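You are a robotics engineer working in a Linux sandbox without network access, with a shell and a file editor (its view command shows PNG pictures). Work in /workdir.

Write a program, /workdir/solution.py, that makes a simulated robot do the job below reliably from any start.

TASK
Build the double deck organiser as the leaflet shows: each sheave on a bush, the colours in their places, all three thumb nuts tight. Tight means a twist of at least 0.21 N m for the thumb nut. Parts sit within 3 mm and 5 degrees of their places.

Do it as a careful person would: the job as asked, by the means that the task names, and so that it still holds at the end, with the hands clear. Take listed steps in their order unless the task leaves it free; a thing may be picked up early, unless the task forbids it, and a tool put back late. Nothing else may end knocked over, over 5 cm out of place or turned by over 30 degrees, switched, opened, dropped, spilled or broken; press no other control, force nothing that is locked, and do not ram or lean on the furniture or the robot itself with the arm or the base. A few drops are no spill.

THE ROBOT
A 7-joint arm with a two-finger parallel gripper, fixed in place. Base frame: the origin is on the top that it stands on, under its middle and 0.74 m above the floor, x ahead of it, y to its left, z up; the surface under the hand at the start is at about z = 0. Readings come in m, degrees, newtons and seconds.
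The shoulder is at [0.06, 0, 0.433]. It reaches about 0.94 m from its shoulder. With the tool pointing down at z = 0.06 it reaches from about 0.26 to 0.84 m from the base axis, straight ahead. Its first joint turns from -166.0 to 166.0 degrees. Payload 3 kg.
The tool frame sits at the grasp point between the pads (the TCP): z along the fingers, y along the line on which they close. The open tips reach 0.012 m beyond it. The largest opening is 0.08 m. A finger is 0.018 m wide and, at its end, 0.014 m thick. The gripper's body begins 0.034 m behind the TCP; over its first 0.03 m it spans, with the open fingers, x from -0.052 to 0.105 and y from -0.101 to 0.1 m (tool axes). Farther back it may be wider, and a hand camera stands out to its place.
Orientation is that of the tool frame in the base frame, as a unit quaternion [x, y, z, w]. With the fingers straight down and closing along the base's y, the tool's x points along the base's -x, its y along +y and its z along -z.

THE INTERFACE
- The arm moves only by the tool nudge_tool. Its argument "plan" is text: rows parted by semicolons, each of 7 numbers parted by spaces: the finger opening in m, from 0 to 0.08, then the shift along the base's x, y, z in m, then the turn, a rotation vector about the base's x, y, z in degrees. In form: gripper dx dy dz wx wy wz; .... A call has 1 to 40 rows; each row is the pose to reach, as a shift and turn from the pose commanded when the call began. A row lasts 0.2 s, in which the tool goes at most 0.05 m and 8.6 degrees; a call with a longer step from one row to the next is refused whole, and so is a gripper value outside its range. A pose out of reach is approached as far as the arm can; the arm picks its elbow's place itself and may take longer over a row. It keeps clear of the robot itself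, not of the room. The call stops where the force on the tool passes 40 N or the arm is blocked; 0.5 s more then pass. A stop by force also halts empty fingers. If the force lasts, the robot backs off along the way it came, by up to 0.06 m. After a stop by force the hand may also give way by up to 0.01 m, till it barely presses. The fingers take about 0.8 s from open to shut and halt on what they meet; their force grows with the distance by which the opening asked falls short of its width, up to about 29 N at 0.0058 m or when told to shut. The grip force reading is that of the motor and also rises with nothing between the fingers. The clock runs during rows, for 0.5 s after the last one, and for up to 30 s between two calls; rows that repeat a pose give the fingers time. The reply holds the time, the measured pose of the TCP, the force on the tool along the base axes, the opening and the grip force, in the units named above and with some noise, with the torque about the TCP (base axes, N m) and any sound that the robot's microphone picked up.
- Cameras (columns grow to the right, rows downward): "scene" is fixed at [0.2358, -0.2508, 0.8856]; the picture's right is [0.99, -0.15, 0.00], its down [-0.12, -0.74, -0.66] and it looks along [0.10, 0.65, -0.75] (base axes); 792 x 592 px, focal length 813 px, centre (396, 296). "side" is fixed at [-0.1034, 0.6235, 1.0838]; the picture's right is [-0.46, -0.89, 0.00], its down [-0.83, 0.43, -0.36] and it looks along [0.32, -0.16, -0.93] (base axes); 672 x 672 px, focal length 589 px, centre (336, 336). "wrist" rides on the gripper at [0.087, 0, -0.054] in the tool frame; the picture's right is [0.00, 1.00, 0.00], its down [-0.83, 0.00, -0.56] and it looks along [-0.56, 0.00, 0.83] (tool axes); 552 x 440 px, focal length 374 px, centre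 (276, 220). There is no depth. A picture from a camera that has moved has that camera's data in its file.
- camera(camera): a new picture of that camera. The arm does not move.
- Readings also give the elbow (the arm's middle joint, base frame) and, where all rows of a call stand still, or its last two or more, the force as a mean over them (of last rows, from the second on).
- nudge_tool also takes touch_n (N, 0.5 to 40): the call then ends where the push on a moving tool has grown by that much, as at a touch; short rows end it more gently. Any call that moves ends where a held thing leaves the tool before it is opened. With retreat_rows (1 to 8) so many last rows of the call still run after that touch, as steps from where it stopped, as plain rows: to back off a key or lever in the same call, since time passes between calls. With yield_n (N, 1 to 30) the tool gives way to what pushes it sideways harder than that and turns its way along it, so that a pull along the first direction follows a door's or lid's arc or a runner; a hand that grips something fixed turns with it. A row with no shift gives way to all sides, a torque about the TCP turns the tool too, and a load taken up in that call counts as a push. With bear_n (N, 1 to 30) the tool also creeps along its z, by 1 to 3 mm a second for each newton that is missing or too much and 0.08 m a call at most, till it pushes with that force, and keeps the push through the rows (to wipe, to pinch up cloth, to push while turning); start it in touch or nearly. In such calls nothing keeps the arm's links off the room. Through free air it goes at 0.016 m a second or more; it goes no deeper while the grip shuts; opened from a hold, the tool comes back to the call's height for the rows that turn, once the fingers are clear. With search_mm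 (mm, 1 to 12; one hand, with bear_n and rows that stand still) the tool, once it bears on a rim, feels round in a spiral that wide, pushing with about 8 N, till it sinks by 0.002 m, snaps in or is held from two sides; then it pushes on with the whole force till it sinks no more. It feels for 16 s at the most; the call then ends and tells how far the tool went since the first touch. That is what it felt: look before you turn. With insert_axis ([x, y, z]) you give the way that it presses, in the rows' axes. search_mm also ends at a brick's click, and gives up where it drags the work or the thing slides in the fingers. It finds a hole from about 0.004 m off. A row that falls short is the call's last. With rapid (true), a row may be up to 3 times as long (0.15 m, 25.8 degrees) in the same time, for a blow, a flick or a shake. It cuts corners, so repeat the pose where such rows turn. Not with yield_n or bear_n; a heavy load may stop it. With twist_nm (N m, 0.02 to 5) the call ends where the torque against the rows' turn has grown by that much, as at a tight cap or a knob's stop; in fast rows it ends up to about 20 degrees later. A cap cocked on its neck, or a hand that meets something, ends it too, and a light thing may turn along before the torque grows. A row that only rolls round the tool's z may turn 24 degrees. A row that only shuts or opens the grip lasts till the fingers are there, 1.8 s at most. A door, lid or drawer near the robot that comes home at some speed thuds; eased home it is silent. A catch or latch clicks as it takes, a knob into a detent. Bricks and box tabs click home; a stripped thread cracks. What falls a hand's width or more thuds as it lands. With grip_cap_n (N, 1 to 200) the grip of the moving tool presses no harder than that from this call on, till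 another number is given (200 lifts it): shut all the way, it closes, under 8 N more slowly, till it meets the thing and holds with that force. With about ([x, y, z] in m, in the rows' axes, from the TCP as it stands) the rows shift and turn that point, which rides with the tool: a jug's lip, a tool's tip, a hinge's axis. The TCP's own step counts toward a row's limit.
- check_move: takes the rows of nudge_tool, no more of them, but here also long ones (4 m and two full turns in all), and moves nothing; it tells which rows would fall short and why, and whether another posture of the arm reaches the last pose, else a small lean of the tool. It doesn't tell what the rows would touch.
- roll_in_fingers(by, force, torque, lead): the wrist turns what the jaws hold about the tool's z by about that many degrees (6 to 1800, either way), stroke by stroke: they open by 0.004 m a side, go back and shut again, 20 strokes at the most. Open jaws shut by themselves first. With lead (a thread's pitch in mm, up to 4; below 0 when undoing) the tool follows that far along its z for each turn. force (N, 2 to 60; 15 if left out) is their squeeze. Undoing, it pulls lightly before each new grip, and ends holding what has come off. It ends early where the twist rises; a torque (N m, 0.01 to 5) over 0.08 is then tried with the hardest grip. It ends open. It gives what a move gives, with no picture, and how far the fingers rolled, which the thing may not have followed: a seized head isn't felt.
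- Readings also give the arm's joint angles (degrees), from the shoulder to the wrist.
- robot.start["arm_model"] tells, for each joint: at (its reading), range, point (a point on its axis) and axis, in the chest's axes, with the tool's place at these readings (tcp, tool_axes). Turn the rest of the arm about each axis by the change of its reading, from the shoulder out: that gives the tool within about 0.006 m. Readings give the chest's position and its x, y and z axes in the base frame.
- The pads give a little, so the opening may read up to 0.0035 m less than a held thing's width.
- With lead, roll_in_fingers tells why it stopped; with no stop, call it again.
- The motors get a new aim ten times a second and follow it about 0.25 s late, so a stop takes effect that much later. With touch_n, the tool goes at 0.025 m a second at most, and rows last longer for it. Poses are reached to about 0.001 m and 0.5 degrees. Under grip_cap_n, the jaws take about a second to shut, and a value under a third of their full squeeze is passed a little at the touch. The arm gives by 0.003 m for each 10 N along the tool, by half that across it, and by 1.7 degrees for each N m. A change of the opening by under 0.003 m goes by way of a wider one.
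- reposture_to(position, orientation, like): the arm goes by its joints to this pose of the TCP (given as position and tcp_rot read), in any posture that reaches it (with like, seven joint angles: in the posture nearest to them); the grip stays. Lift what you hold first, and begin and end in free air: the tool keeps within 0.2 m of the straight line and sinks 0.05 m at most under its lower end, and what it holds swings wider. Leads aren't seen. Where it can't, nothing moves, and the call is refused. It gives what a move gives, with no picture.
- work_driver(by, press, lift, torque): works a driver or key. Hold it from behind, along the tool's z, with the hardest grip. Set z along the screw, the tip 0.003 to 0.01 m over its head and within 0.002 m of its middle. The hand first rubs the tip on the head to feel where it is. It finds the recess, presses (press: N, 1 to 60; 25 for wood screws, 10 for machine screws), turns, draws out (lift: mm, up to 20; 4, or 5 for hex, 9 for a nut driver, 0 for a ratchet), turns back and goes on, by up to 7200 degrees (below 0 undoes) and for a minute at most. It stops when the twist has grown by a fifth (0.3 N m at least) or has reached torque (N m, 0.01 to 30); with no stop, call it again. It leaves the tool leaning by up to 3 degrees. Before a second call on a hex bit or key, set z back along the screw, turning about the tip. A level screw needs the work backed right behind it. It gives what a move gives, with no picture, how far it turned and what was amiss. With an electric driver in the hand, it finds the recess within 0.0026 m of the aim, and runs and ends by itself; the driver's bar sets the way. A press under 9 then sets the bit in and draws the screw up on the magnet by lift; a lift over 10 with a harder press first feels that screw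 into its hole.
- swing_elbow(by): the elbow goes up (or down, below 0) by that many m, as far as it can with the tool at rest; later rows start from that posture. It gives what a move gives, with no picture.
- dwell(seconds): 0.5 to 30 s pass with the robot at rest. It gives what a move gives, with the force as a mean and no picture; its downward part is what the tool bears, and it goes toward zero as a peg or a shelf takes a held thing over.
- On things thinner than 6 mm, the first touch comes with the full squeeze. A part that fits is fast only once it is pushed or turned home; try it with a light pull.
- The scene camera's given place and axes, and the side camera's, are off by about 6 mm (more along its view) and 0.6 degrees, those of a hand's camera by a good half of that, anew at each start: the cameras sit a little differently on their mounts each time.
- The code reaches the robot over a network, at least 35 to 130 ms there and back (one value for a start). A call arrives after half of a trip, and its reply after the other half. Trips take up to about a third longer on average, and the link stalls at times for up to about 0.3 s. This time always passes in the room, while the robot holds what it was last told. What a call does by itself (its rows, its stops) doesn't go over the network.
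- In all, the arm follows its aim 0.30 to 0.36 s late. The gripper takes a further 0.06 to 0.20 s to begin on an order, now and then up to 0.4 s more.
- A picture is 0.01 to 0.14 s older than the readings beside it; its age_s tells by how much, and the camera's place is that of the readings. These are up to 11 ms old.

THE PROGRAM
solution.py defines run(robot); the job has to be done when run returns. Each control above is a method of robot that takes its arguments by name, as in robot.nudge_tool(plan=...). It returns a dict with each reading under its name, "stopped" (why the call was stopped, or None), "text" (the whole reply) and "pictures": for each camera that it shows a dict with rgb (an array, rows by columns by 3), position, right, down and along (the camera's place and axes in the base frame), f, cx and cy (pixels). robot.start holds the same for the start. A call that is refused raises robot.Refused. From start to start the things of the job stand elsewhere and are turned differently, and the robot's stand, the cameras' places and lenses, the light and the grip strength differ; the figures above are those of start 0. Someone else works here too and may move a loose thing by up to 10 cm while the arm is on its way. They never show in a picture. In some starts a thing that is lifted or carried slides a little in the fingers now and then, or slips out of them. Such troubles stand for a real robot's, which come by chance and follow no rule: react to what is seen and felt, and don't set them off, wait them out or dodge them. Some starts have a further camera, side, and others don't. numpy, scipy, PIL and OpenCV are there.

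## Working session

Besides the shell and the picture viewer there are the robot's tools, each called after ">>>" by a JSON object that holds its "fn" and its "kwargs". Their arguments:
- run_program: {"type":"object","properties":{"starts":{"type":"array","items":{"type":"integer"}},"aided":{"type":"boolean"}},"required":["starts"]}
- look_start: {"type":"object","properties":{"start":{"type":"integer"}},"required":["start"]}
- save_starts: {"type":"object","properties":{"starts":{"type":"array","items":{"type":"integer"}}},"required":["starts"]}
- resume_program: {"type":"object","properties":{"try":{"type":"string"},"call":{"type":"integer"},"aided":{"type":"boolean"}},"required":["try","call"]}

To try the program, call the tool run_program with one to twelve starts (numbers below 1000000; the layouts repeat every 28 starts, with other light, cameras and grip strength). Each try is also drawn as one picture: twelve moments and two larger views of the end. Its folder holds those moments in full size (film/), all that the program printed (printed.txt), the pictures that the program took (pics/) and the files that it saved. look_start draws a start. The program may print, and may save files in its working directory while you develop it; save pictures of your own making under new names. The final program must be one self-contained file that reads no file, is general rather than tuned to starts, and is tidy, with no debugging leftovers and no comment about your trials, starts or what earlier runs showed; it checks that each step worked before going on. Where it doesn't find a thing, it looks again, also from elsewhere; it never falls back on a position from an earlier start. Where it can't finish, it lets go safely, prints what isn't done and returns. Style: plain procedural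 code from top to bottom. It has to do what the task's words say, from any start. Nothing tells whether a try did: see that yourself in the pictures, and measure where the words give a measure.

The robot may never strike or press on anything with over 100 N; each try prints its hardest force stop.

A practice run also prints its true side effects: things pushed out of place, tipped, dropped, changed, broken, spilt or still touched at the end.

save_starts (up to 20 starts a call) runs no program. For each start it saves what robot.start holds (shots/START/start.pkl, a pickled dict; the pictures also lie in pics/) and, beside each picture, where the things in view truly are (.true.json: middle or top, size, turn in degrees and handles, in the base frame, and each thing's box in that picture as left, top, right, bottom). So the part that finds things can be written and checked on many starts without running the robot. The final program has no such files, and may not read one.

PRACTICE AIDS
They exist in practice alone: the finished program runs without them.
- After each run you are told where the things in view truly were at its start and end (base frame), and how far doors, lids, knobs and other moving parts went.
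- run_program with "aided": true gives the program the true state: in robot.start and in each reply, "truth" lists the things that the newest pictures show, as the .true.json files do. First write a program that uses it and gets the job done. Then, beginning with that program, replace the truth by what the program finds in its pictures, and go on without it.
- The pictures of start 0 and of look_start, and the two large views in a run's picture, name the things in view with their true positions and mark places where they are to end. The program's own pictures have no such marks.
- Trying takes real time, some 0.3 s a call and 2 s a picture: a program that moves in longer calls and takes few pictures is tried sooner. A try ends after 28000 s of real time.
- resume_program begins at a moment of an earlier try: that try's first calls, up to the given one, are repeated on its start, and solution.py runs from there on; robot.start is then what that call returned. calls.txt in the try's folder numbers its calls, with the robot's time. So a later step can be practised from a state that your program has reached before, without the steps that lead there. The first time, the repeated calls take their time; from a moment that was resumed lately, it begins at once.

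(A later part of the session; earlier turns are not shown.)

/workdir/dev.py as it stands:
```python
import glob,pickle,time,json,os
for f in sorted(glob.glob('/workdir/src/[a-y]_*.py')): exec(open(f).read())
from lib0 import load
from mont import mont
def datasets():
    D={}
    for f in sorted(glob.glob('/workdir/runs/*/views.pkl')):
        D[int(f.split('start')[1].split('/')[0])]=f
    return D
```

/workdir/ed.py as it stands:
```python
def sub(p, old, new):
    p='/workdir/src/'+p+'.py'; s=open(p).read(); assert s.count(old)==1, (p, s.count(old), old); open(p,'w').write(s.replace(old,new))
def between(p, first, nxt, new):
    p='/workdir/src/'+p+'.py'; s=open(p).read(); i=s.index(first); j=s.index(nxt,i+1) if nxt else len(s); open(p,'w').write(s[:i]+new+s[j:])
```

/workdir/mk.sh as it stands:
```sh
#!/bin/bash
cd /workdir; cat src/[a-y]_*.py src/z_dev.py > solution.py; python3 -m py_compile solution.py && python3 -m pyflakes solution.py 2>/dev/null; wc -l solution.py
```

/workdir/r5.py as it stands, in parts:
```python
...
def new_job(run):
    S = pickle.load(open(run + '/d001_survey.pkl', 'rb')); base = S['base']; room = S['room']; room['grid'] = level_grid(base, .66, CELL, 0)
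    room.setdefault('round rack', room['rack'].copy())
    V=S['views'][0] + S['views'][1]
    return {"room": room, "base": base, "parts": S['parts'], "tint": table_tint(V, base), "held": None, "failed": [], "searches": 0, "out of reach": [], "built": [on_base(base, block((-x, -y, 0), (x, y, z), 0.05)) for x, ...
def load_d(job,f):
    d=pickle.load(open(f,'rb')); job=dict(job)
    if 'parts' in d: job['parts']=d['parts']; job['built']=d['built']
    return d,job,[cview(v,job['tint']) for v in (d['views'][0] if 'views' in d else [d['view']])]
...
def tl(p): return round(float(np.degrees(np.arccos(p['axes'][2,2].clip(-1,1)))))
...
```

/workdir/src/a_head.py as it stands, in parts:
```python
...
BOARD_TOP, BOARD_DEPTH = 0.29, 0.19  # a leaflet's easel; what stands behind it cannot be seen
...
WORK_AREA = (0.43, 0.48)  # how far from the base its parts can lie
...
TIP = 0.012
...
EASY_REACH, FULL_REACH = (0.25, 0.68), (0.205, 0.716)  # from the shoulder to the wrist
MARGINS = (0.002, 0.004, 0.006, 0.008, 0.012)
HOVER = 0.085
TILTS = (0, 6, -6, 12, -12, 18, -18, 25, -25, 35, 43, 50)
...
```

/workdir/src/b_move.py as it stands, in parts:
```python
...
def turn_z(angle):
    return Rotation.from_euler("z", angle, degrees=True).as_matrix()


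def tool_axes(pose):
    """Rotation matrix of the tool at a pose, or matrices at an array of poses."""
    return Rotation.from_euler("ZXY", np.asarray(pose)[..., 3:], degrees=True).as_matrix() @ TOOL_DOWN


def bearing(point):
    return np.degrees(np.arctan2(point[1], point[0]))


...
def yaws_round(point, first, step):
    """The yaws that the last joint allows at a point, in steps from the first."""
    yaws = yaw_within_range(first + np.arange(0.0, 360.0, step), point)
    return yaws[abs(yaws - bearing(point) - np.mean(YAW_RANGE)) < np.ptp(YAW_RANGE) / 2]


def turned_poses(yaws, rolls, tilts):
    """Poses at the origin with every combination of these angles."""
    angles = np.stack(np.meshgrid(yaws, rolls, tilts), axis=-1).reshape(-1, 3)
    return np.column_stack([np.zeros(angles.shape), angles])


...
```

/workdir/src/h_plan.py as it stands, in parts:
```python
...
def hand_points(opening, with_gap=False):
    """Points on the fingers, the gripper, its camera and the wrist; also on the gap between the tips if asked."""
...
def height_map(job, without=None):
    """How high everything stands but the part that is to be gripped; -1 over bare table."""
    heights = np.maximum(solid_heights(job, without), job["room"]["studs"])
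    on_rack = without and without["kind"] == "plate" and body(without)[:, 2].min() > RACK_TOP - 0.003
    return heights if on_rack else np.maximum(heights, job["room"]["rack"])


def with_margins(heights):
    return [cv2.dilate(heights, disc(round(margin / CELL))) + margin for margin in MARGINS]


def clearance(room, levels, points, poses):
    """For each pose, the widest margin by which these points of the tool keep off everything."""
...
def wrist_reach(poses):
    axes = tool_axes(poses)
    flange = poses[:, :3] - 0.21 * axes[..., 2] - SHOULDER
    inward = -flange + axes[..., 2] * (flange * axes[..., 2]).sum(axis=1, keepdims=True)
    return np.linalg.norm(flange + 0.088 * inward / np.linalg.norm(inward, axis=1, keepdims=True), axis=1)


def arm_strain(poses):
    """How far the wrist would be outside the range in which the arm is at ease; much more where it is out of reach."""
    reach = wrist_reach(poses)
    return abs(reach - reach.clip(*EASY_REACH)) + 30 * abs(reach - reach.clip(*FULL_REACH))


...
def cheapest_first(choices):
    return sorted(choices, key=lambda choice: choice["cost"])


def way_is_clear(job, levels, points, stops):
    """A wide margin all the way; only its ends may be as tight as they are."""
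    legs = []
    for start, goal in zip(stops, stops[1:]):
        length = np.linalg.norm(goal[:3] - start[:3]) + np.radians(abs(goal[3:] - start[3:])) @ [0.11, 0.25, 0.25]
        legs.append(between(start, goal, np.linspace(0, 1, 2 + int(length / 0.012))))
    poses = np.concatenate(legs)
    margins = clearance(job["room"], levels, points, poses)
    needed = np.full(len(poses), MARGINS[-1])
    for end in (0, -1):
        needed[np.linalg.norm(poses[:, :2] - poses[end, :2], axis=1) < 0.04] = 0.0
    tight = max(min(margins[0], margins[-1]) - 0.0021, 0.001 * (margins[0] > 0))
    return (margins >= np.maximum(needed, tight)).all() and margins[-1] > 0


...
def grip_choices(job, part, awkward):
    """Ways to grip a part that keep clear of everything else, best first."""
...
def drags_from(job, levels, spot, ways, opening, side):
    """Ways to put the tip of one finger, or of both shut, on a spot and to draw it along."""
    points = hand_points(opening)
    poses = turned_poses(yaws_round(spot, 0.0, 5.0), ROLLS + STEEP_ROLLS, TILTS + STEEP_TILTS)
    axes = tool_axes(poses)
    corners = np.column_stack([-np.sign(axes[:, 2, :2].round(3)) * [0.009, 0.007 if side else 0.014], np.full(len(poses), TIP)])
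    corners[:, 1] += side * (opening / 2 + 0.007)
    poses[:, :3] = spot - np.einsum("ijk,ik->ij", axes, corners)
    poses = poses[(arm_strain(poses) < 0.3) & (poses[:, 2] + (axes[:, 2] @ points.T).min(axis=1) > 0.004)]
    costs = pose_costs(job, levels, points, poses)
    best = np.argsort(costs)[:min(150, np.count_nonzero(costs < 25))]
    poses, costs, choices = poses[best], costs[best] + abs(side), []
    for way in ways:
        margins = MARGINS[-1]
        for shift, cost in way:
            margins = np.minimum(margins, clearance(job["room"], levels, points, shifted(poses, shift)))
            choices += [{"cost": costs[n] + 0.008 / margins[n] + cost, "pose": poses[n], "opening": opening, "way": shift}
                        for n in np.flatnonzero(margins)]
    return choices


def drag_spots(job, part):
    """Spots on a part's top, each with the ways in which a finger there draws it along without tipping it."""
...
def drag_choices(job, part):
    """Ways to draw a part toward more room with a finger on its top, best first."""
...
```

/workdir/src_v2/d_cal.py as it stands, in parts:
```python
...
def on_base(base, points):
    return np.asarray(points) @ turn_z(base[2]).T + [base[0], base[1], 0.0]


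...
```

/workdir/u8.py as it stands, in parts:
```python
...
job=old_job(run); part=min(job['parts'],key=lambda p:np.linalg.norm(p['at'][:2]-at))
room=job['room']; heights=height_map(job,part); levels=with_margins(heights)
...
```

```bash
cd /workdir; cat > r32.py <<'EOF'
from r5 import *
import re
from multiprocessing import Pool
runs={}
for f in sorted(glob.glob('runs/0[23]*/d001_survey.pkl')):
    run=f[:-16]
    if int(run[5:8])>=21: runs[int(run.split('start')[1])%28]=run
def best(job,p):
    c=[x for x in grip_choices(job,p,False) if x['cost']<5.5 and x['square']] or grip_choices(job,p,True)
    return c[0]['cost'] if c else 99
def one(k):
    run=runs[k]; job=new_job(run); room=job['room']
    a=[best(job,p) for p in job['parts']]
    F=room['fixed']; n=np.count_nonzero(np.isclose(F,0.124,atol=1e-4))
    F[np.isclose(F,0.124,atol=1e-4)]=BOARD_TOP
    z=abs((room["grid"] - on_base(job['base'], [0, 0, 0])) @ turn_z(job['base'][2])[:, 0]) > WORK_AREA[0] + 0.066
    F[z]=np.maximum(F[z],BOARD_TOP)
    b=[best(job,p) for p in job['parts']]
    al=max(abs((p['at']-on_base(job['base'],[0,0,0]))@turn_z(job['base'][2])[:,0]) for p in job['parts'])
    rob=abs((-on_base(job['base'],[0,0,0]))@turn_z(job['base'][2])[:,0])
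    return f"{k} {run} n{len(a)} top{n} along{al:.2f} robot{rob:.2f} max {max(a):.1f} "+" ".join(f"{p['name']}:{x:.1f}>{y:.1f}" for p,x,y in zip(job['parts'],a,b) if y>x+0.05)
with Pool(6) as P:
    for s in P.map(one,sorted(runs)): print(s)
EOF
nproc; time python3 r32.py
```

```text
2
0 runs/028_start0 n17 top2906 along0.27 robot0.42 max 4.2 
1 runs/025_start1 n17 top989 along0.29 robot0.42 max 8.1 
2 runs/031_start58 n17 top2907 along0.31 robot0.43 max 4.1 
3 runs/031_start59 n17 top2883 along0.26 robot0.42 max 8.8 
4 runs/031_start60 n17 top1074 along0.27 robot0.42 max 99.0 
5 runs/025_start5 n17 top1349 along0.28 robot0.37 max 5.0 
6 runs/028_start6 n17 top1061 along0.26 robot0.42 max 8.7 
7 runs/031_start63 n17 top1672 along0.27 robot0.42 max 4.7 
8 runs/031_start64 n17 top1100 along0.27 robot0.42 max 14.8 
9 runs/030_start9 n17 top1025 along0.29 robot0.33 max 12.4 
10 runs/030_start10 n17 top2783 along0.27 robot0.43 max 4.8 bush:4.8>4.9
11 runs/031_start67 n17 top1128 along0.27 robot0.42 max 6.5 
12 runs/031_start68 n17 top1323 along0.27 robot0.42 max 7.2 
13 runs/031_start69 n17 top972 along0.23 robot0.37 max 9.5 
14 runs/025_start14 n17 top1773 along0.29 robot0.43 max 12.4 
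15 runs/031_start71 n17 top6408 along0.27 robot0.42 max 4.7 
16 runs/031_start72 n17 top1206 along0.28 robot0.43 max 13.2 white sheave:2.8>5.0
17 runs/028_start17 n17 top1632 along0.29 robot0.43 max 8.8 
18 runs/027_start18 n17 top3071 along0.27 robot0.42 max 4.3 
19 runs/025_start19 n17 top1304 along0.27 robot0.42 max 12.0 
20 runs/030_start20 n17 top1984 along0.27 robot0.43 max 9.3 
21 runs/027_start21 n17 top1298 along0.26 robot0.42 max 4.1 
22 runs/030_start22 n17 top1377 along0.29 robot0.42 max 8.1 
23 runs/030_start23 n17 top1674 along0.26 robot0.42 max 13.2 
24 runs/028_start24 n17 top1510 along0.28 robot0.42 max 6.3 
25 runs/027_start25 n17 top9643 along0.28 robot0.42 max 9.3 
26 runs/031_start82 n17 top8620 along0.30 robot0.42 max 99.0 
27 runs/024_start27 n17 top1224 along0.27 robot0.43 max 5.8 
real	3m23.785s
user	6m4.233s
sys	0m10.113s
```

```bash
cd /workdir; cat > r33.py <<'EOF'
from r5 import *
import time
for run,f in (('runs/031_start54','d070_inspect'),):
    job0=new_job(run); d,job,V=load_d(job0,f'{run}/{f}.pkl'); part=d['seen']; job['parts']=job['parts']+[part]
    print(part['at'],tl(part)); t=time.time()
    c=drag_choices(job,part); print(len(c),time.time()-t)
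    for x in c[:40:4]: print(x)
EOF
python3 r33.py
```

```text
[ 0.694 -0.536  0.007] 0
0 20.16403579711914
```

```bash
cd /workdir; cat > r33.py <<'EOF'
from r5 import *
import time
run,f='runs/031_start54','d070_inspect'
job0=new_job(run); d,job,V=load_d(job0,f'{run}/{f}.pkl'); part=d['seen']; job['parts']=job['parts']+[part]
print(part['at'],tl(part),job['base'])
S=drag_spots(job,part)
levels=with_margins(height_map(job, part))
for spot,ways in S:
    print(np.round(1e3*(spot-part['at'])),[ (round(bearing(w[0][0])),len(w)) for w in ways])
    for op,side in ((0.08,1),(0.08,-1)):
        points=hand_points(op)
        poses=turned_poses(np.arange(-20,21,5.)+(0 if side<0 else 180),[0],[0])
        axes=tool_axes(poses)
        corners=np.array([0,side*(op/2+.007),TIP])
        poses[:,:3]=spot-axes@corners
        print('   ',side,clearance(job['room'],levels,points,poses),arm_strain(poses)[4], wrist_reach(poses)[4], yaws_round(spot,0,5)[[0,-1]])
EOF
python3 r33.py
```

```text
[ 0.694 -0.536  0.007] 0 [ 0.425 -0.375  0.029]
[0. 0. 8.] [(0, 3), (23, 4), (45, 4), (68, 4), (90, 4), (113, 4), (135, 4), (158, 4), (-180, 3), (-157, 4), (-135, 4), (-112, 4), (-90, 4), (-67, 4), (-45, 4), (-22, 4), (-41, 4), (139, 4)]
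    1 [0. 0. 0. 0. 0. 0. 0. 0. 0.] 0.7566548581124096 0.7392469309068519 [-0. -5.]
    -1 [0. 0. 0. 0. 0. 0. 0. 0. 0.] 0.7566548581124096 0.7392469309068519 [-0. -5.]
[4. 4. 8.] [(135, 4), (158, 4), (-180, 3), (-157, 4), (-135, 4), (-112, 4), (-90, 4), (-67, 4), (-45, 4), (-41, 4), (139, 4)]
    1 [0. 0. 0. 0. 0. 0. 0. 0. 0.] 0.7801939756722784 0.7400062572797509 [-0. -5.]
    -1 [0. 0. 0. 0. 0. 0. 0. 0. 0.] 0.7801939756722784 0.7400062572797509 [-0. -5.]
[-0.  6.  8.] [(0, 3), (-180, 3), (-157, 4), (-135, 4), (-112, 4), (-90, 4), (-67, 4), (-45, 4), (-22, 4), (-41, 4)]
    1 [0. 0. 0. 0. 0. 0. 0. 0. 0.] 0.6474957865214926 0.7357256705329513 [-0. -5.]
    -1 [0.    0.    0.    0.    0.    0.002 0.    0.    0.   ] 0.6474957865214926 0.7357256705329513 [-0. -5.]
[-4.  4.  8.] [(0, 3), (23, 4), (45, 4), (-135, 4), (-112, 4), (-90, 4), (-67, 4), (-45, 4), (-22, 4), (-41, 4)]
    1 [0. 0. 0. 0. 0. 0. 0. 0. 0.] 0.5788403480587518 0.7335109789696371 [-0. -5.]
    -1 [0.    0.    0.    0.    0.002 0.002 0.    0.    0.   ] 0.5788403480587518 0.7335109789696371 [-0. -5.]
[6. 0. 8.] [(90, 4), (113, 4), (135, 4), (158, 4), (-180, 3), (-157, 4), (-135, 4), (-112, 4), (-90, 4), (139, 4)]
    1 [0. 0. 0. 0. 0. 0. 0. 0. 0.] 0.8988934117400988 0.7438352713464548 [ 0. -5.]
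    -1 [0. 0. 0. 0. 0. 0. 0. 0. 0.] 0.8988934117400988 0.7438352713464548 [ 0. -5.]
[-6. -0.  8.] [(0, 3), (23, 4), (45, 4), (68, 4), (90, 4), (-90, 4), (-67, 4), (-45, 4), (-22, 4), (-41, 4)]
    1 [0. 0. 0. 0. 0. 0. 0. 0. 0.] 0.6149846660184334 0.734676924710272 [-0. -5.]
    -1 [0.    0.    0.    0.    0.004 0.    0.    0.    0.   ] 0.6149846660184334 0.734676924710272 [-0. -5.]
[-4. -4.  8.] [(0, 3), (23, 4), (45, 4), (68, 4), (90, 4), (113, 4), (135, 4), (-45, 4), (-22, 4), (-41, 4), (139, 4)]
    1 [0. 0. 0. 0. 0. 0. 0. 0. 0.] 0.7344393325126019 0.7385303010487936 [ 0. -5.]
    -1 [0.    0.    0.    0.    0.002 0.    0.    0.    0.   ] 0.7344393325126019 0.7385303010487936 [ 0. -5.]
[ 4. -4.  8.] [(45, 4), (68, 4), (90, 4), (113, 4), (135, 4), (158, 4), (-180, 3), (-157, 4), (-135, 4), (139, 4)]
    1 [0. 0. 0. 0. 0. 0. 0. 0. 0.] 0.9345956374742521 0.7449869560475565 [-0. -5.]
    -1 [0. 0. 0. 0. 0. 0. 0. 0. 0.] 0.9345956374742521 0.7449869560475565 [-0. -5.]
[ 0. -6.  8.] [(0, 3), (23, 4), (45, 4), (68, 4), (90, 4), (113, 4), (135, 4), (158, 4), (-180, 3), (139, 4)]
    1 [0. 0. 0. 0. 0. 0. 0. 0. 0.] 0.8666954604507339 0.7427966277564753 [-0. -5.]
    -1 [0. 0. 0. 0. 0. 0. 0. 0. 0.] 0.8666954604507339 0.7427966277564753 [-0. -5.]
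```

```bash
cd /workdir; cat > r30.py <<'EOF'
from conv import *
from scipy.optimize import minimize
from multiprocessing import Pool
B=np.array([.694,-.536,0]); N=np.array([0,.866,.5]); F=np.array([0,-.469,0])
def clear(P):
    a=(P-F)@N; b=P[...,0]-.635
    leaf=np.where((a>0)&(b>0),np.hypot(a,b),np.maximum(a,b))
    return np.stack([leaf.min(-1),(.75-P[...,0]).min(-1),P[...,2].min(-1)],-1)
def pose_for(x,spot,side,op):
    p=np.zeros(x.shape[:-1]+(6,)); p[...,3:]=x; A=tool_axes(p)
    cy=-np.tanh(A[...,2,1]*60)*(.007 if side else .014)+side*(op/2+.007)
    c=np.stack([-np.tanh(A[...,2,0]*60)*.009,cy,np.full(x.shape[:-1],TIP)],-1)
    p[...,:3]=spot-np.einsum('...jk,...k->...j',A,c); return p,A
G=np.stack(np.meshgrid(np.arange(-180,180,6.),np.arange(-60,61,4.),np.arange(-44,70,4.)),-1).reshape(-1,3)
def one(a):
    label,spot,op,side=a
    pts=np.float32(hand_points(op)); best=[]
    sub=pts[::7]
    p,A=pose_for(G,spot,side,op); g=G[wrist_reach(p)<0.725]
    m=np.concatenate([ (lambda p,A: np.minimum(clear(np.float32(sub@A.transpose(0,2,1)+p[:,None,:3])).min(-1),3*(0.718-wrist_reach(p))))(*pose_for(g,spot,side,op)) for g in np.array_split(g,30)])
    def f(x):
        p,A=pose_for(x,spot,side,op); return -min(clear(pts@A.T+p[:3]).min(),3*(0.718-wrist_reach(p[None])[0]))*1000
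    for n in np.argsort(-m)[:6]:
        r=minimize(f,g[n],method='Nelder-Mead',options=dict(initial_simplex=g[n]+np.r_[np.zeros((1,3)),3*np.eye(3)],xatol=.1,fatol=.02)); best.append((r.fun,r.x))
    v,x=min(best,key=lambda b:b[0]); p,A=pose_for(x,spot,side,op)
    return (label,op,side,round(-v,1),x.round(0),1e3*clear(pts@A.T+p[:3]),wrist_reach(p[None])) if v<3 else None
J=[(l,B+[x,y,.015],op,side) for l,x,y in (('centre',0,0),('near3',0,.003),('leaf rim',-.006,0),('leaf/near',-.005,.002),('wall rim',.006,0),('near rim',0,.007)) for op,side in ((0,0),(.02,1),(.02,-1),(.04,1),(.04,-1),(.06,1),(.06,-1),(.08,1),(.08,-1))]
with Pool(2) as P:
    for r in P.map(one,J):
        if r: print(*r)
EOF
time python3 r30.py; grep -n "drag" runs/031_start54/log.txt | head -8 | cut -c1-260
```

```text
centre 0 0 0.8 [-23. -34. -17.] [0.836 0.842 0.854] [0.717]
centre 0.02 1 1.5 [-25. -37. -17.] [1.545 1.992 1.544] [0.717]
centre 0.02 -1 -0.0 [-20. -25. -18.] [-0.002  0.016 -0.003] [0.711]
centre 0.04 1 2.4 [-25. -41. -17.] [2.356 2.882 2.446] [0.717]
centre 0.04 -1 -0.3 [-16. -16. -16.] [-0.239 -0.272 -0.253] [0.713]
centre 0.06 1 2.9 [-24. -45. -18.] [2.93  3.017 3.04 ] [0.714]
centre 0.06 -1 0.7 [-11. -11. -14.] [0.661 0.669 0.746] [0.713]
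centre 0.08 1 4.7 [-25. -50. -19.] [4.714 4.712 4.77 ] [0.71]
centre 0.08 -1 4.5 [ -2.   1. -12.] [ 4.488  5.883 14.935] [0.716]
near3 0 0 1.7 [-23. -33. -17.] [1.744 1.781 1.87 ] [0.714]
near3 0.02 1 2.6 [-24. -36. -16.] [2.607 2.593 2.849] [0.716]
near3 0.02 -1 0.7 [-18. -23. -18.] [0.751 0.742 0.85 ] [0.71]
near3 0.04 1 3.5 [-24. -40. -16.] [3.474 3.471 3.57 ] [0.716]
near3 0.04 -1 0.5 [-14. -15. -15.] [0.471 0.464 0.51 ] [0.712]
near3 0.06 1 4.0 [-23. -45. -17.] [4.065 4.033 4.025] [0.713]
near3 0.06 -1 1.5 [-10. -10. -14.] [1.534 1.528 1.512] [0.712]
near3 0.08 1 5.8 [-23. -49. -18.] [5.811 5.834 5.809] [0.709]
near3 0.08 -1 6.4 [ -1.   2. -11.] [ 6.377  6.384 14.93 ] [0.716]
leaf rim 0 0 2.2 [-21. -34. -14.] [2.192 4.528 2.218] [0.717]
leaf rim 0.02 1 2.1 [-22. -37. -13.] [2.092 4.878 2.064] [0.717]
leaf rim 0.02 -1 1.9 [-18. -21. -13.] [1.938 1.956 1.913] [0.717]
leaf rim 0.04 1 2.4 [-21. -42. -14.] [2.368 2.38  2.405] [0.716]
leaf rim 0.04 -1 1.1 [-13. -14. -11.] [1.08  2.651 1.052] [0.718]
leaf rim 0.06 1 3.1 [-21. -46. -14.] [3.053 3.082 3.151] [0.713]
leaf rim 0.06 -1 2.3 [-10. -10. -10.] [2.28  3.417 2.265] [0.717]
leaf rim 0.08 1 5.1 [-21. -51. -15.] [5.094 5.134 5.122] [0.709]
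leaf rim 0.08 -1 4.7 [ -1.   1. -10.] [ 4.724 10.358 14.937] [0.716]
leaf/near 0 0 3.2 [-21. -33. -13.] [3.173 3.695 3.153] [0.717]
leaf/near 0.02 1 3.0 [-21. -37. -13.] [2.955 4.853 3.079] [0.717]
leaf/near 0.02 -1 2.1 [-17. -21. -13.] [2.128 2.11  2.107] [0.715]
leaf/near 0.04 1 3.1 [-21. -41. -14.] [3.139 3.11  3.118] [0.715]
leaf/near 0.04 -1 1.7 [-13. -14. -11.] [1.701 2.171 1.686] [0.717]
leaf/near 0.06 1 3.7 [-20. -46. -14.] [3.722 4.071 3.715] [0.712]
leaf/near 0.06 -1 3.0 [ -9.  -9. -11.] [3.003 3.008 3.064] [0.717]
leaf/near 0.08 1 5.8 [-21. -50. -16.] [5.79  5.801 5.783] [0.708]
leaf/near 0.08 -1 6.1 [ -0.   1. -10.] [ 6.094  9.787 14.935] [0.716]
wall rim 0 0 -2.6 [-23. -35. -20.] [-2.549 -2.556 -2.407] [0.716]
wall rim 0.02 1 -1.4 [-25. -38. -20.] [-1.407 -1.408 -1.322] [0.717]
wall rim 0.02 -1 -3.0 [  5. -30.   4.] [-2.954 -2.501 -2.964] [0.719]
wall rim 0.04 1 0.2 [-26. -42. -20.] [0.235 0.245 0.243] [0.716]
wall rim 0.04 -1 -2.2 [-18. -18. -21.] [-2.155 -2.174 -1.952] [0.709]
wall rim 0.06 1 2.2 [-28. -45. -22.] [2.152 2.158 2.17 ] [0.714]
wall rim 0.06 -1 -1.4 [-13. -12. -19.] [-1.433 -1.44  -0.756] [0.709]
wall rim 0.08 1 4.0 [-28. -50. -23.] [3.987 3.991 4.021] [0.711]
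wall rim 0.08 -1 3.0 [ -2.   2. -14.] [ 2.983  2.978 14.914] [0.716]
near rim 0 0 2.5 [-21. -33. -17.] [2.517 2.507 2.69 ] [0.711]
near rim 0.02 1 3.2 [-22. -36. -16.] [3.237 3.236 3.3  ] [0.712]
near rim 0.02 -1 1.7 [-16. -22. -17.] [1.726 1.714 1.746] [0.707]
near rim 0.04 1 4.0 [-22. -40. -16.] [4.059 4.041 4.056] [0.712]
near rim 0.04 -1 1.5 [-12. -14. -14.] [1.48  1.46  1.477] [0.711]
near rim 0.06 1 5.0 [-21. -44. -16.] [5.043 5.039 5.174] [0.711]
near rim 0.06 -1 2.7 [ -8.  -9. -14.] [2.668 2.673 2.757] [0.71]
near rim 0.08 1 6.8 [-22. -49. -17.] [6.833 6.85  6.828] [0.707]
near rim 0.08 -1 7.7 [  1.   2. -11.] [ 7.655  7.656 14.918] [0.714]
314:#71 drag name=bush choice={'cost': np.float64(5.805), 'pose': array([  0.69 ,  -0.553,   0.065, -20.   , -50.   , -18.   ]), 'opening': np.float64(0.08), 'way': array([-0.   ,  0.048,  0.   ])}
330:#73 drag name=bush choice={'cost': np.float64(1.489), 'pose': array([  0.688,  -0.553,   0.066,   0.   , -54.   ,   0.   ]), 'opening': np.float64(0.08), 'way': array([-0.   ,  0.048,  0.   ])}
361:#77 drag name=bush choice={'cost': np.float64(9.9), 'pose': array([  0.688,  -0.558,   0.066,   0.   , -54.   ,   0.   ]), 'opening': np.float64(0.08), 'way': array([-0.   ,  0.048,  0.   ])}
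530:#128 drag name=bush choice=None
531:#129 drag name=bush choice=None
536:#131 drag name=bush choice=None
537:#132 drag name=bush choice=None
542:#134 drag name=bush choice=None
real	0m35.384s
user	1m1.009s
sys	0m6.575s
```

```bash
cd /workdir; cat > r33.py <<'EOF'
from r5 import *
import time
for run in ('runs/031_start54','runs/031_start82'):
  job0=new_job(run); part=[p for p in job0['parts'] if p['kind']=='bush' and p['at'][0]>.68 and p['at'][1]<-.5][0]; job=job0
  print(part['at'],job['base'])
  levels=with_margins(height_map(job, part))
  for off in ((0,0),(0,3),(-2,2),(-3,0),(-6,0),(-4.2,4.2),(0,6)):
    spot=part['at']*[1,1,0]+[off[0]/1e3,off[1]/1e3,.015]
    out=[]
    for op,side in ((0.08,1),(0.08,-1)):
        out+=drags_from(job,levels,spot,[[(np.array([0,.048,0]),0)]],op,side)
    print(off,[(round(c['cost'],1),c['pose'][3:].round().tolist(),clearance(job['room'],levels,hand_points(.08),c['pose'][None])[0]) for c in cheapest_first(out)[:5]])
EOF
python3 r33.py | sed 's/np.float64//g'; sed -n 312,332p runs/031_start54/log.txt | cut -c1-200
```

```text
[ 0.694 -0.536  0.007] [ 0.425 -0.375  0.029]
(0, 0) []
(0, 3) []
(-2, 2) []
(-3, 0) []
(-6, 0) []
(-4.2, 4.2) [((18.1), [-15.0, -50.0, -12.0], (0.002)), ((19.8), [-0.0, -54.0, 0.0], (0.002))]
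(0, 6) [((18.0), [-20.0, -50.0, -18.0], (0.002))]
[ 0.693 -0.535  0.007] [ 0.425 -0.375  0.034]
(0, 0) []
(0, 3) []
(-2, 2) []
(-3, 0) [((20.0), [0.0, -54.0, 0.0], (0.002))]
(-6, 0) [((17.8), [0.0, -54.0, 0.0], (0.002))]
(-4.2, 4.2) [((18.1), [-15.0, -50.0, -12.0], (0.002)), ((19.7), [0.0, -54.0, 0.0], (0.002)), ((22.4), [0.0, -6.0, -6.0], (0.002))]
(0, 6) [((18.0), [-20.0, -50.0, -18.0], (0.002))]
  381 nudge 2  t635/721 [0.6896, -0.5525, 0.1507] F[-0.1, 0.8, 0.3] o0.0131 j3 -61 j7 -11 el 0.39  
  382 nudge 1  t637/722 [0.6898, -0.5524, 0.1508] F[0.4, -0.3, 1.1] o0.0799 j3 -61 j7 -11 el 0.39  
#71 drag name=bush choice={'cost': np.float64(5.805), 'pose': array([  0.69 ,  -0.553,   0.065, -20.   , -50.   , -18.   ]), 'opening': np.float64(0.08), 'way': array([-0.   ,  0.048,  0.   ])}
  383 nudge 5 {'touch_n': 4.0} t640/724 [0.6901, -0.5525, 0.0855] F[0.4, 0.1, 1.0] o0.0799 j3 -56 j7 2 el 0.37  
  384 nudge 19 {'touch_n': 3.0} t644/726 [0.6912, -0.5527, 0.0659] F[0.0, -0.9, 2.2] o0.0798 j3 -51 j7 9 el 0.36 stopped in row 18: TOUCH 
  385 nudge 40 {'bear_n': 3.0, 'insert_axis': [0.0, 0.0, -1.0], 'touch_n': 15.0} t649/729 [0.6909, -0.5299, 0.0521] F[-0.6, 0.1, -0.2] o0.0799 j3 -50 j7 11 el 0.36 stopped in row 22: TOUCH 
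  386 nudge 8  t651/730 [0.6902, -0.5319, 0.1501] F[0.0, -0.3, 0.2] o0.0799 j3 -50 j7 5 el 0.44  
  387 swing 1 {'by': 0.25} t653/731 [0.69, -0.5317, 0.1503] F[0.0, 0.0, 0.3] o0.0799 j3 -20 j7 30 el 0.49  OUT
  389 nudge 16  t657/733 [0.4247, -0.3751, 0.1513] F[0.4, -0.5, 0.2] o0.0799 j3 -44 j7 96 el 0.65  
  390 nudge 12  t660/735 [0.4253, -0.3756, 0.1507] F[0.5, 0.3, 0.4] o0.0799 j3 7 j7 6 el 0.68  
  391 nudge 12  t664/736 [0.6406, -0.4599, 0.1844] F[0.1, 0.3, 0.0] o0.0799 j3 6 j7 10 el 0.56  
  394 nudge 6  t666/738 [0.5683, -0.48, 0.2645] F[-0.5, 0.1, 0.0] o0.0799 j3 14 j7 -22 el 0.63  
  397 nudge 9  t668/741 [0.6286, -0.4015, 0.2641] F[-0.4, 0.7, 0.8] o0.0799 j3 7 j7 28 el 0.64  
#72 inspect name=bush n=3 exp=(0.6938,-0.5133,0.0075 t0 s0.86 err[ 0 24 -1] T0) seen=(0.6933,-0.5366,0.0075 t0 s0.91 err[-1  0 -1] T0)
  400 nudge 12  t702/801 [0.4247, -0.3749, 0.1806] F[0.4, -0.2, -0.1] o0.0799 j3 5 j7 18 el 0.70  
  401 nudge 17  t706/803 [0.4246, -0.3749, 0.1811] F[-0.3, -0.1, 0.6] o0.0799 j3 -22 j7 68 el 0.69  
  402 nudge 16  t710/805 [0.6876, -0.5534, 0.181] F[-0.1, -0.2, 0.3] o0.0799 j3 -8 j7 17 el 0.49  
  403 nudge 2  t711/806 [0.689, -0.5544, 0.1509] F[-0.4, 0.9, 0.5] o0.0799 j3 -9 j7 18 el 0.47  
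#73 drag name=bush choice={'cost': np.float64(1.489), 'pose': array([  0.688,  -0.553,   0.066,   0.   , -54.   ,   0.   ]), 'opening': np.float64(0.08), 'way': array([-0.   ,  0.048,  0.   ])}
  404 nudge 5 {'touch_n': 4.0} t714/808 [0.6888, -0.5541, 0.086] F[-0.1, 0.3, -0.2] o0.0799 j3 -9 j7 18 el 0.40  
  405 nudge 19 {'touch_n': 3.0} t718/810 [0.6883, -0.5534, 0.066] F[-0.6, -0.5, 0.0] o0.0796 j3 -9 j7 18 el 0.38 stopped in row 17: TOUCH 
```

```bash
cd /workdir; cat > e1.py <<'EOF'
from ed import *
sub("a_head", "MARGINS = (0.002, 0.004, 0.006, 0.008, 0.012)\n", "MARGINS = (0.0008, 0.002, 0.004, 0.006, 0.008, 0.012)  # the least is only for a drag, which feels its way\n")
sub("h_plan", "0.001 * (margins[0] > 0))", "MARGINS[0] * (margins[0] > 0))")
sub("h_plan", "np.count_nonzero(costs < 25))]", "np.count_nonzero(costs < 35))]")
EOF
python3 e1.py; ./mk.sh; cat dev.py | head; cat > r33.py <<'EOF'
from r5 import *
import time
for run in ('runs/031_start54','runs/031_start82','runs/030_start26'):
  job0=new_job(run); part=[p for p in job0['parts'] if p['kind']=='bush' and p['at'][0]>.68 and p['at'][1]<-.5][0]; job=job0
  print(part['at'],job['base'])
  levels=with_margins(height_map(job, part)); t=time.time()
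  C=drag_choices(job,part); print(len(C),time.time()-t); seen=[]
  for c in C:
      if not any(np.allclose(c['pose'],s) for s in seen) and len(seen)<8:
          seen.append(c['pose']); print('  ',round(c['cost'],1),c['pose'],c['opening'],c['way'],clearance(job['room'],levels,hand_points(c['opening']),c['pose'][None])[0])
EOF
python3 r33.py
```

```text
2082 solution.py
import glob,pickle,time,json,os
for f in sorted(glob.glob('/workdir/src/[a-y]_*.py')): exec(open(f).read())
from lib0 import load
from mont import mont
def datasets():
    D={}
    for f in sorted(glob.glob('/workdir/runs/*/views.pkl')):
        D[int(f.split('start')[1].split('/')[0])]=f
    return D
[ 0.694 -0.536  0.007] [ 0.425 -0.375  0.029]
32 18.5595223903656
   17.4 [  0.688  -0.561   0.065 -15.    -50.    -12.   ] 0.08 [-0.     0.048  0.   ] 0.0008
   17.8 [  0.688  -0.558   0.066  -0.    -54.      0.   ] 0.08 [-0.     0.048  0.   ] 0.0008
   22.5 [  0.694  -0.561   0.065 -15.    -50.    -12.   ] 0.08 [-0.018  0.044  0.   ] 0.0008
   22.9 [  0.704  -0.495   0.024  -5.     -6.    -12.   ] 0.08 [-0.     0.048  0.   ] 0.0008
   28.9 [  0.694  -0.555   0.065 -15.    -50.    -12.   ] 0.08 [-0.012 -0.     0.   ] 0.0008
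   35.3 [  0.686  -0.555   0.065 -20.    -50.    -18.   ] 0.08 [0.008 0.008 0.   ] 0.0008
   36.8 [  0.695  -0.555   0.065 -20.    -50.    -18.   ] 0.08 [-0.008  0.008  0.   ] 0.0008
[ 0.693 -0.535  0.007] [ 0.425 -0.375  0.034]
17 17.506092309951782
   8.6 [  0.687  -0.557   0.066  -0.    -54.      0.   ] 0.08 [-0.     0.048  0.   ] 0.002
   32.5 [  0.693  -0.554   0.065 -15.    -50.    -12.   ] 0.08 [-0.012 -0.     0.   ] 0.0008
   34.3 [  0.704  -0.484   0.029   0.      0.    -12.   ] 0.08 [-0.008  0.008  0.   ] 0.0008
   36.4 [  0.685  -0.555   0.065 -20.    -50.    -18.   ] 0.08 [0.008 0.008 0.   ] 0.0008
   37.2 [  0.694  -0.555   0.065 -20.    -50.    -18.   ] 0.08 [-0.008  0.008  0.   ] 0.0008
   37.7 [  0.695  -0.551   0.066   5.    -54.      0.   ] 0.08 [-0.012 -0.     0.   ] 0.0008
   37.8 [ 0.69  -0.488  0.023  5.    -6.     0.   ] 0.08 [-0.012 -0.     0.   ] 0.002
[ 0.693 -0.535  0.007] [ 0.425 -0.374 -0.005]
83 14.204010248184204
   8.6 [  0.687  -0.557   0.066  -0.    -54.      0.   ] 0.08 [0.    0.048 0.   ] 0.002
   20.3 [  0.703  -0.495   0.024  -5.     -6.    -12.   ] 0.08 [0.    0.048 0.   ] 0.0008
   20.6 [  0.687  -0.56    0.065 -15.    -50.    -12.   ] 0.08 [0.    0.048 0.   ] 0.0008
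   20.8 [  0.693  -0.554   0.065 -15.    -50.    -12.   ] 0.08 [-0.012  0.     0.   ] 0.002
   23.1 [  0.693  -0.557   0.066   0.    -54.      0.   ] 0.08 [-0.018  0.044  0.   ] 0.0008
   23.4 [  0.682  -0.561   0.065   5.    -50.      6.   ] 0.08 [0.    0.048 0.   ] 0.0008
   23.9 [  0.693  -0.56    0.065 -15.    -50.    -12.   ] 0.08 [0.    0.048 0.   ] 0.0008
   25.6 [  0.694  -0.555   0.065 -20.    -50.    -18.   ] 0.08 [-0.008  0.008  0.   ] 0.002
```

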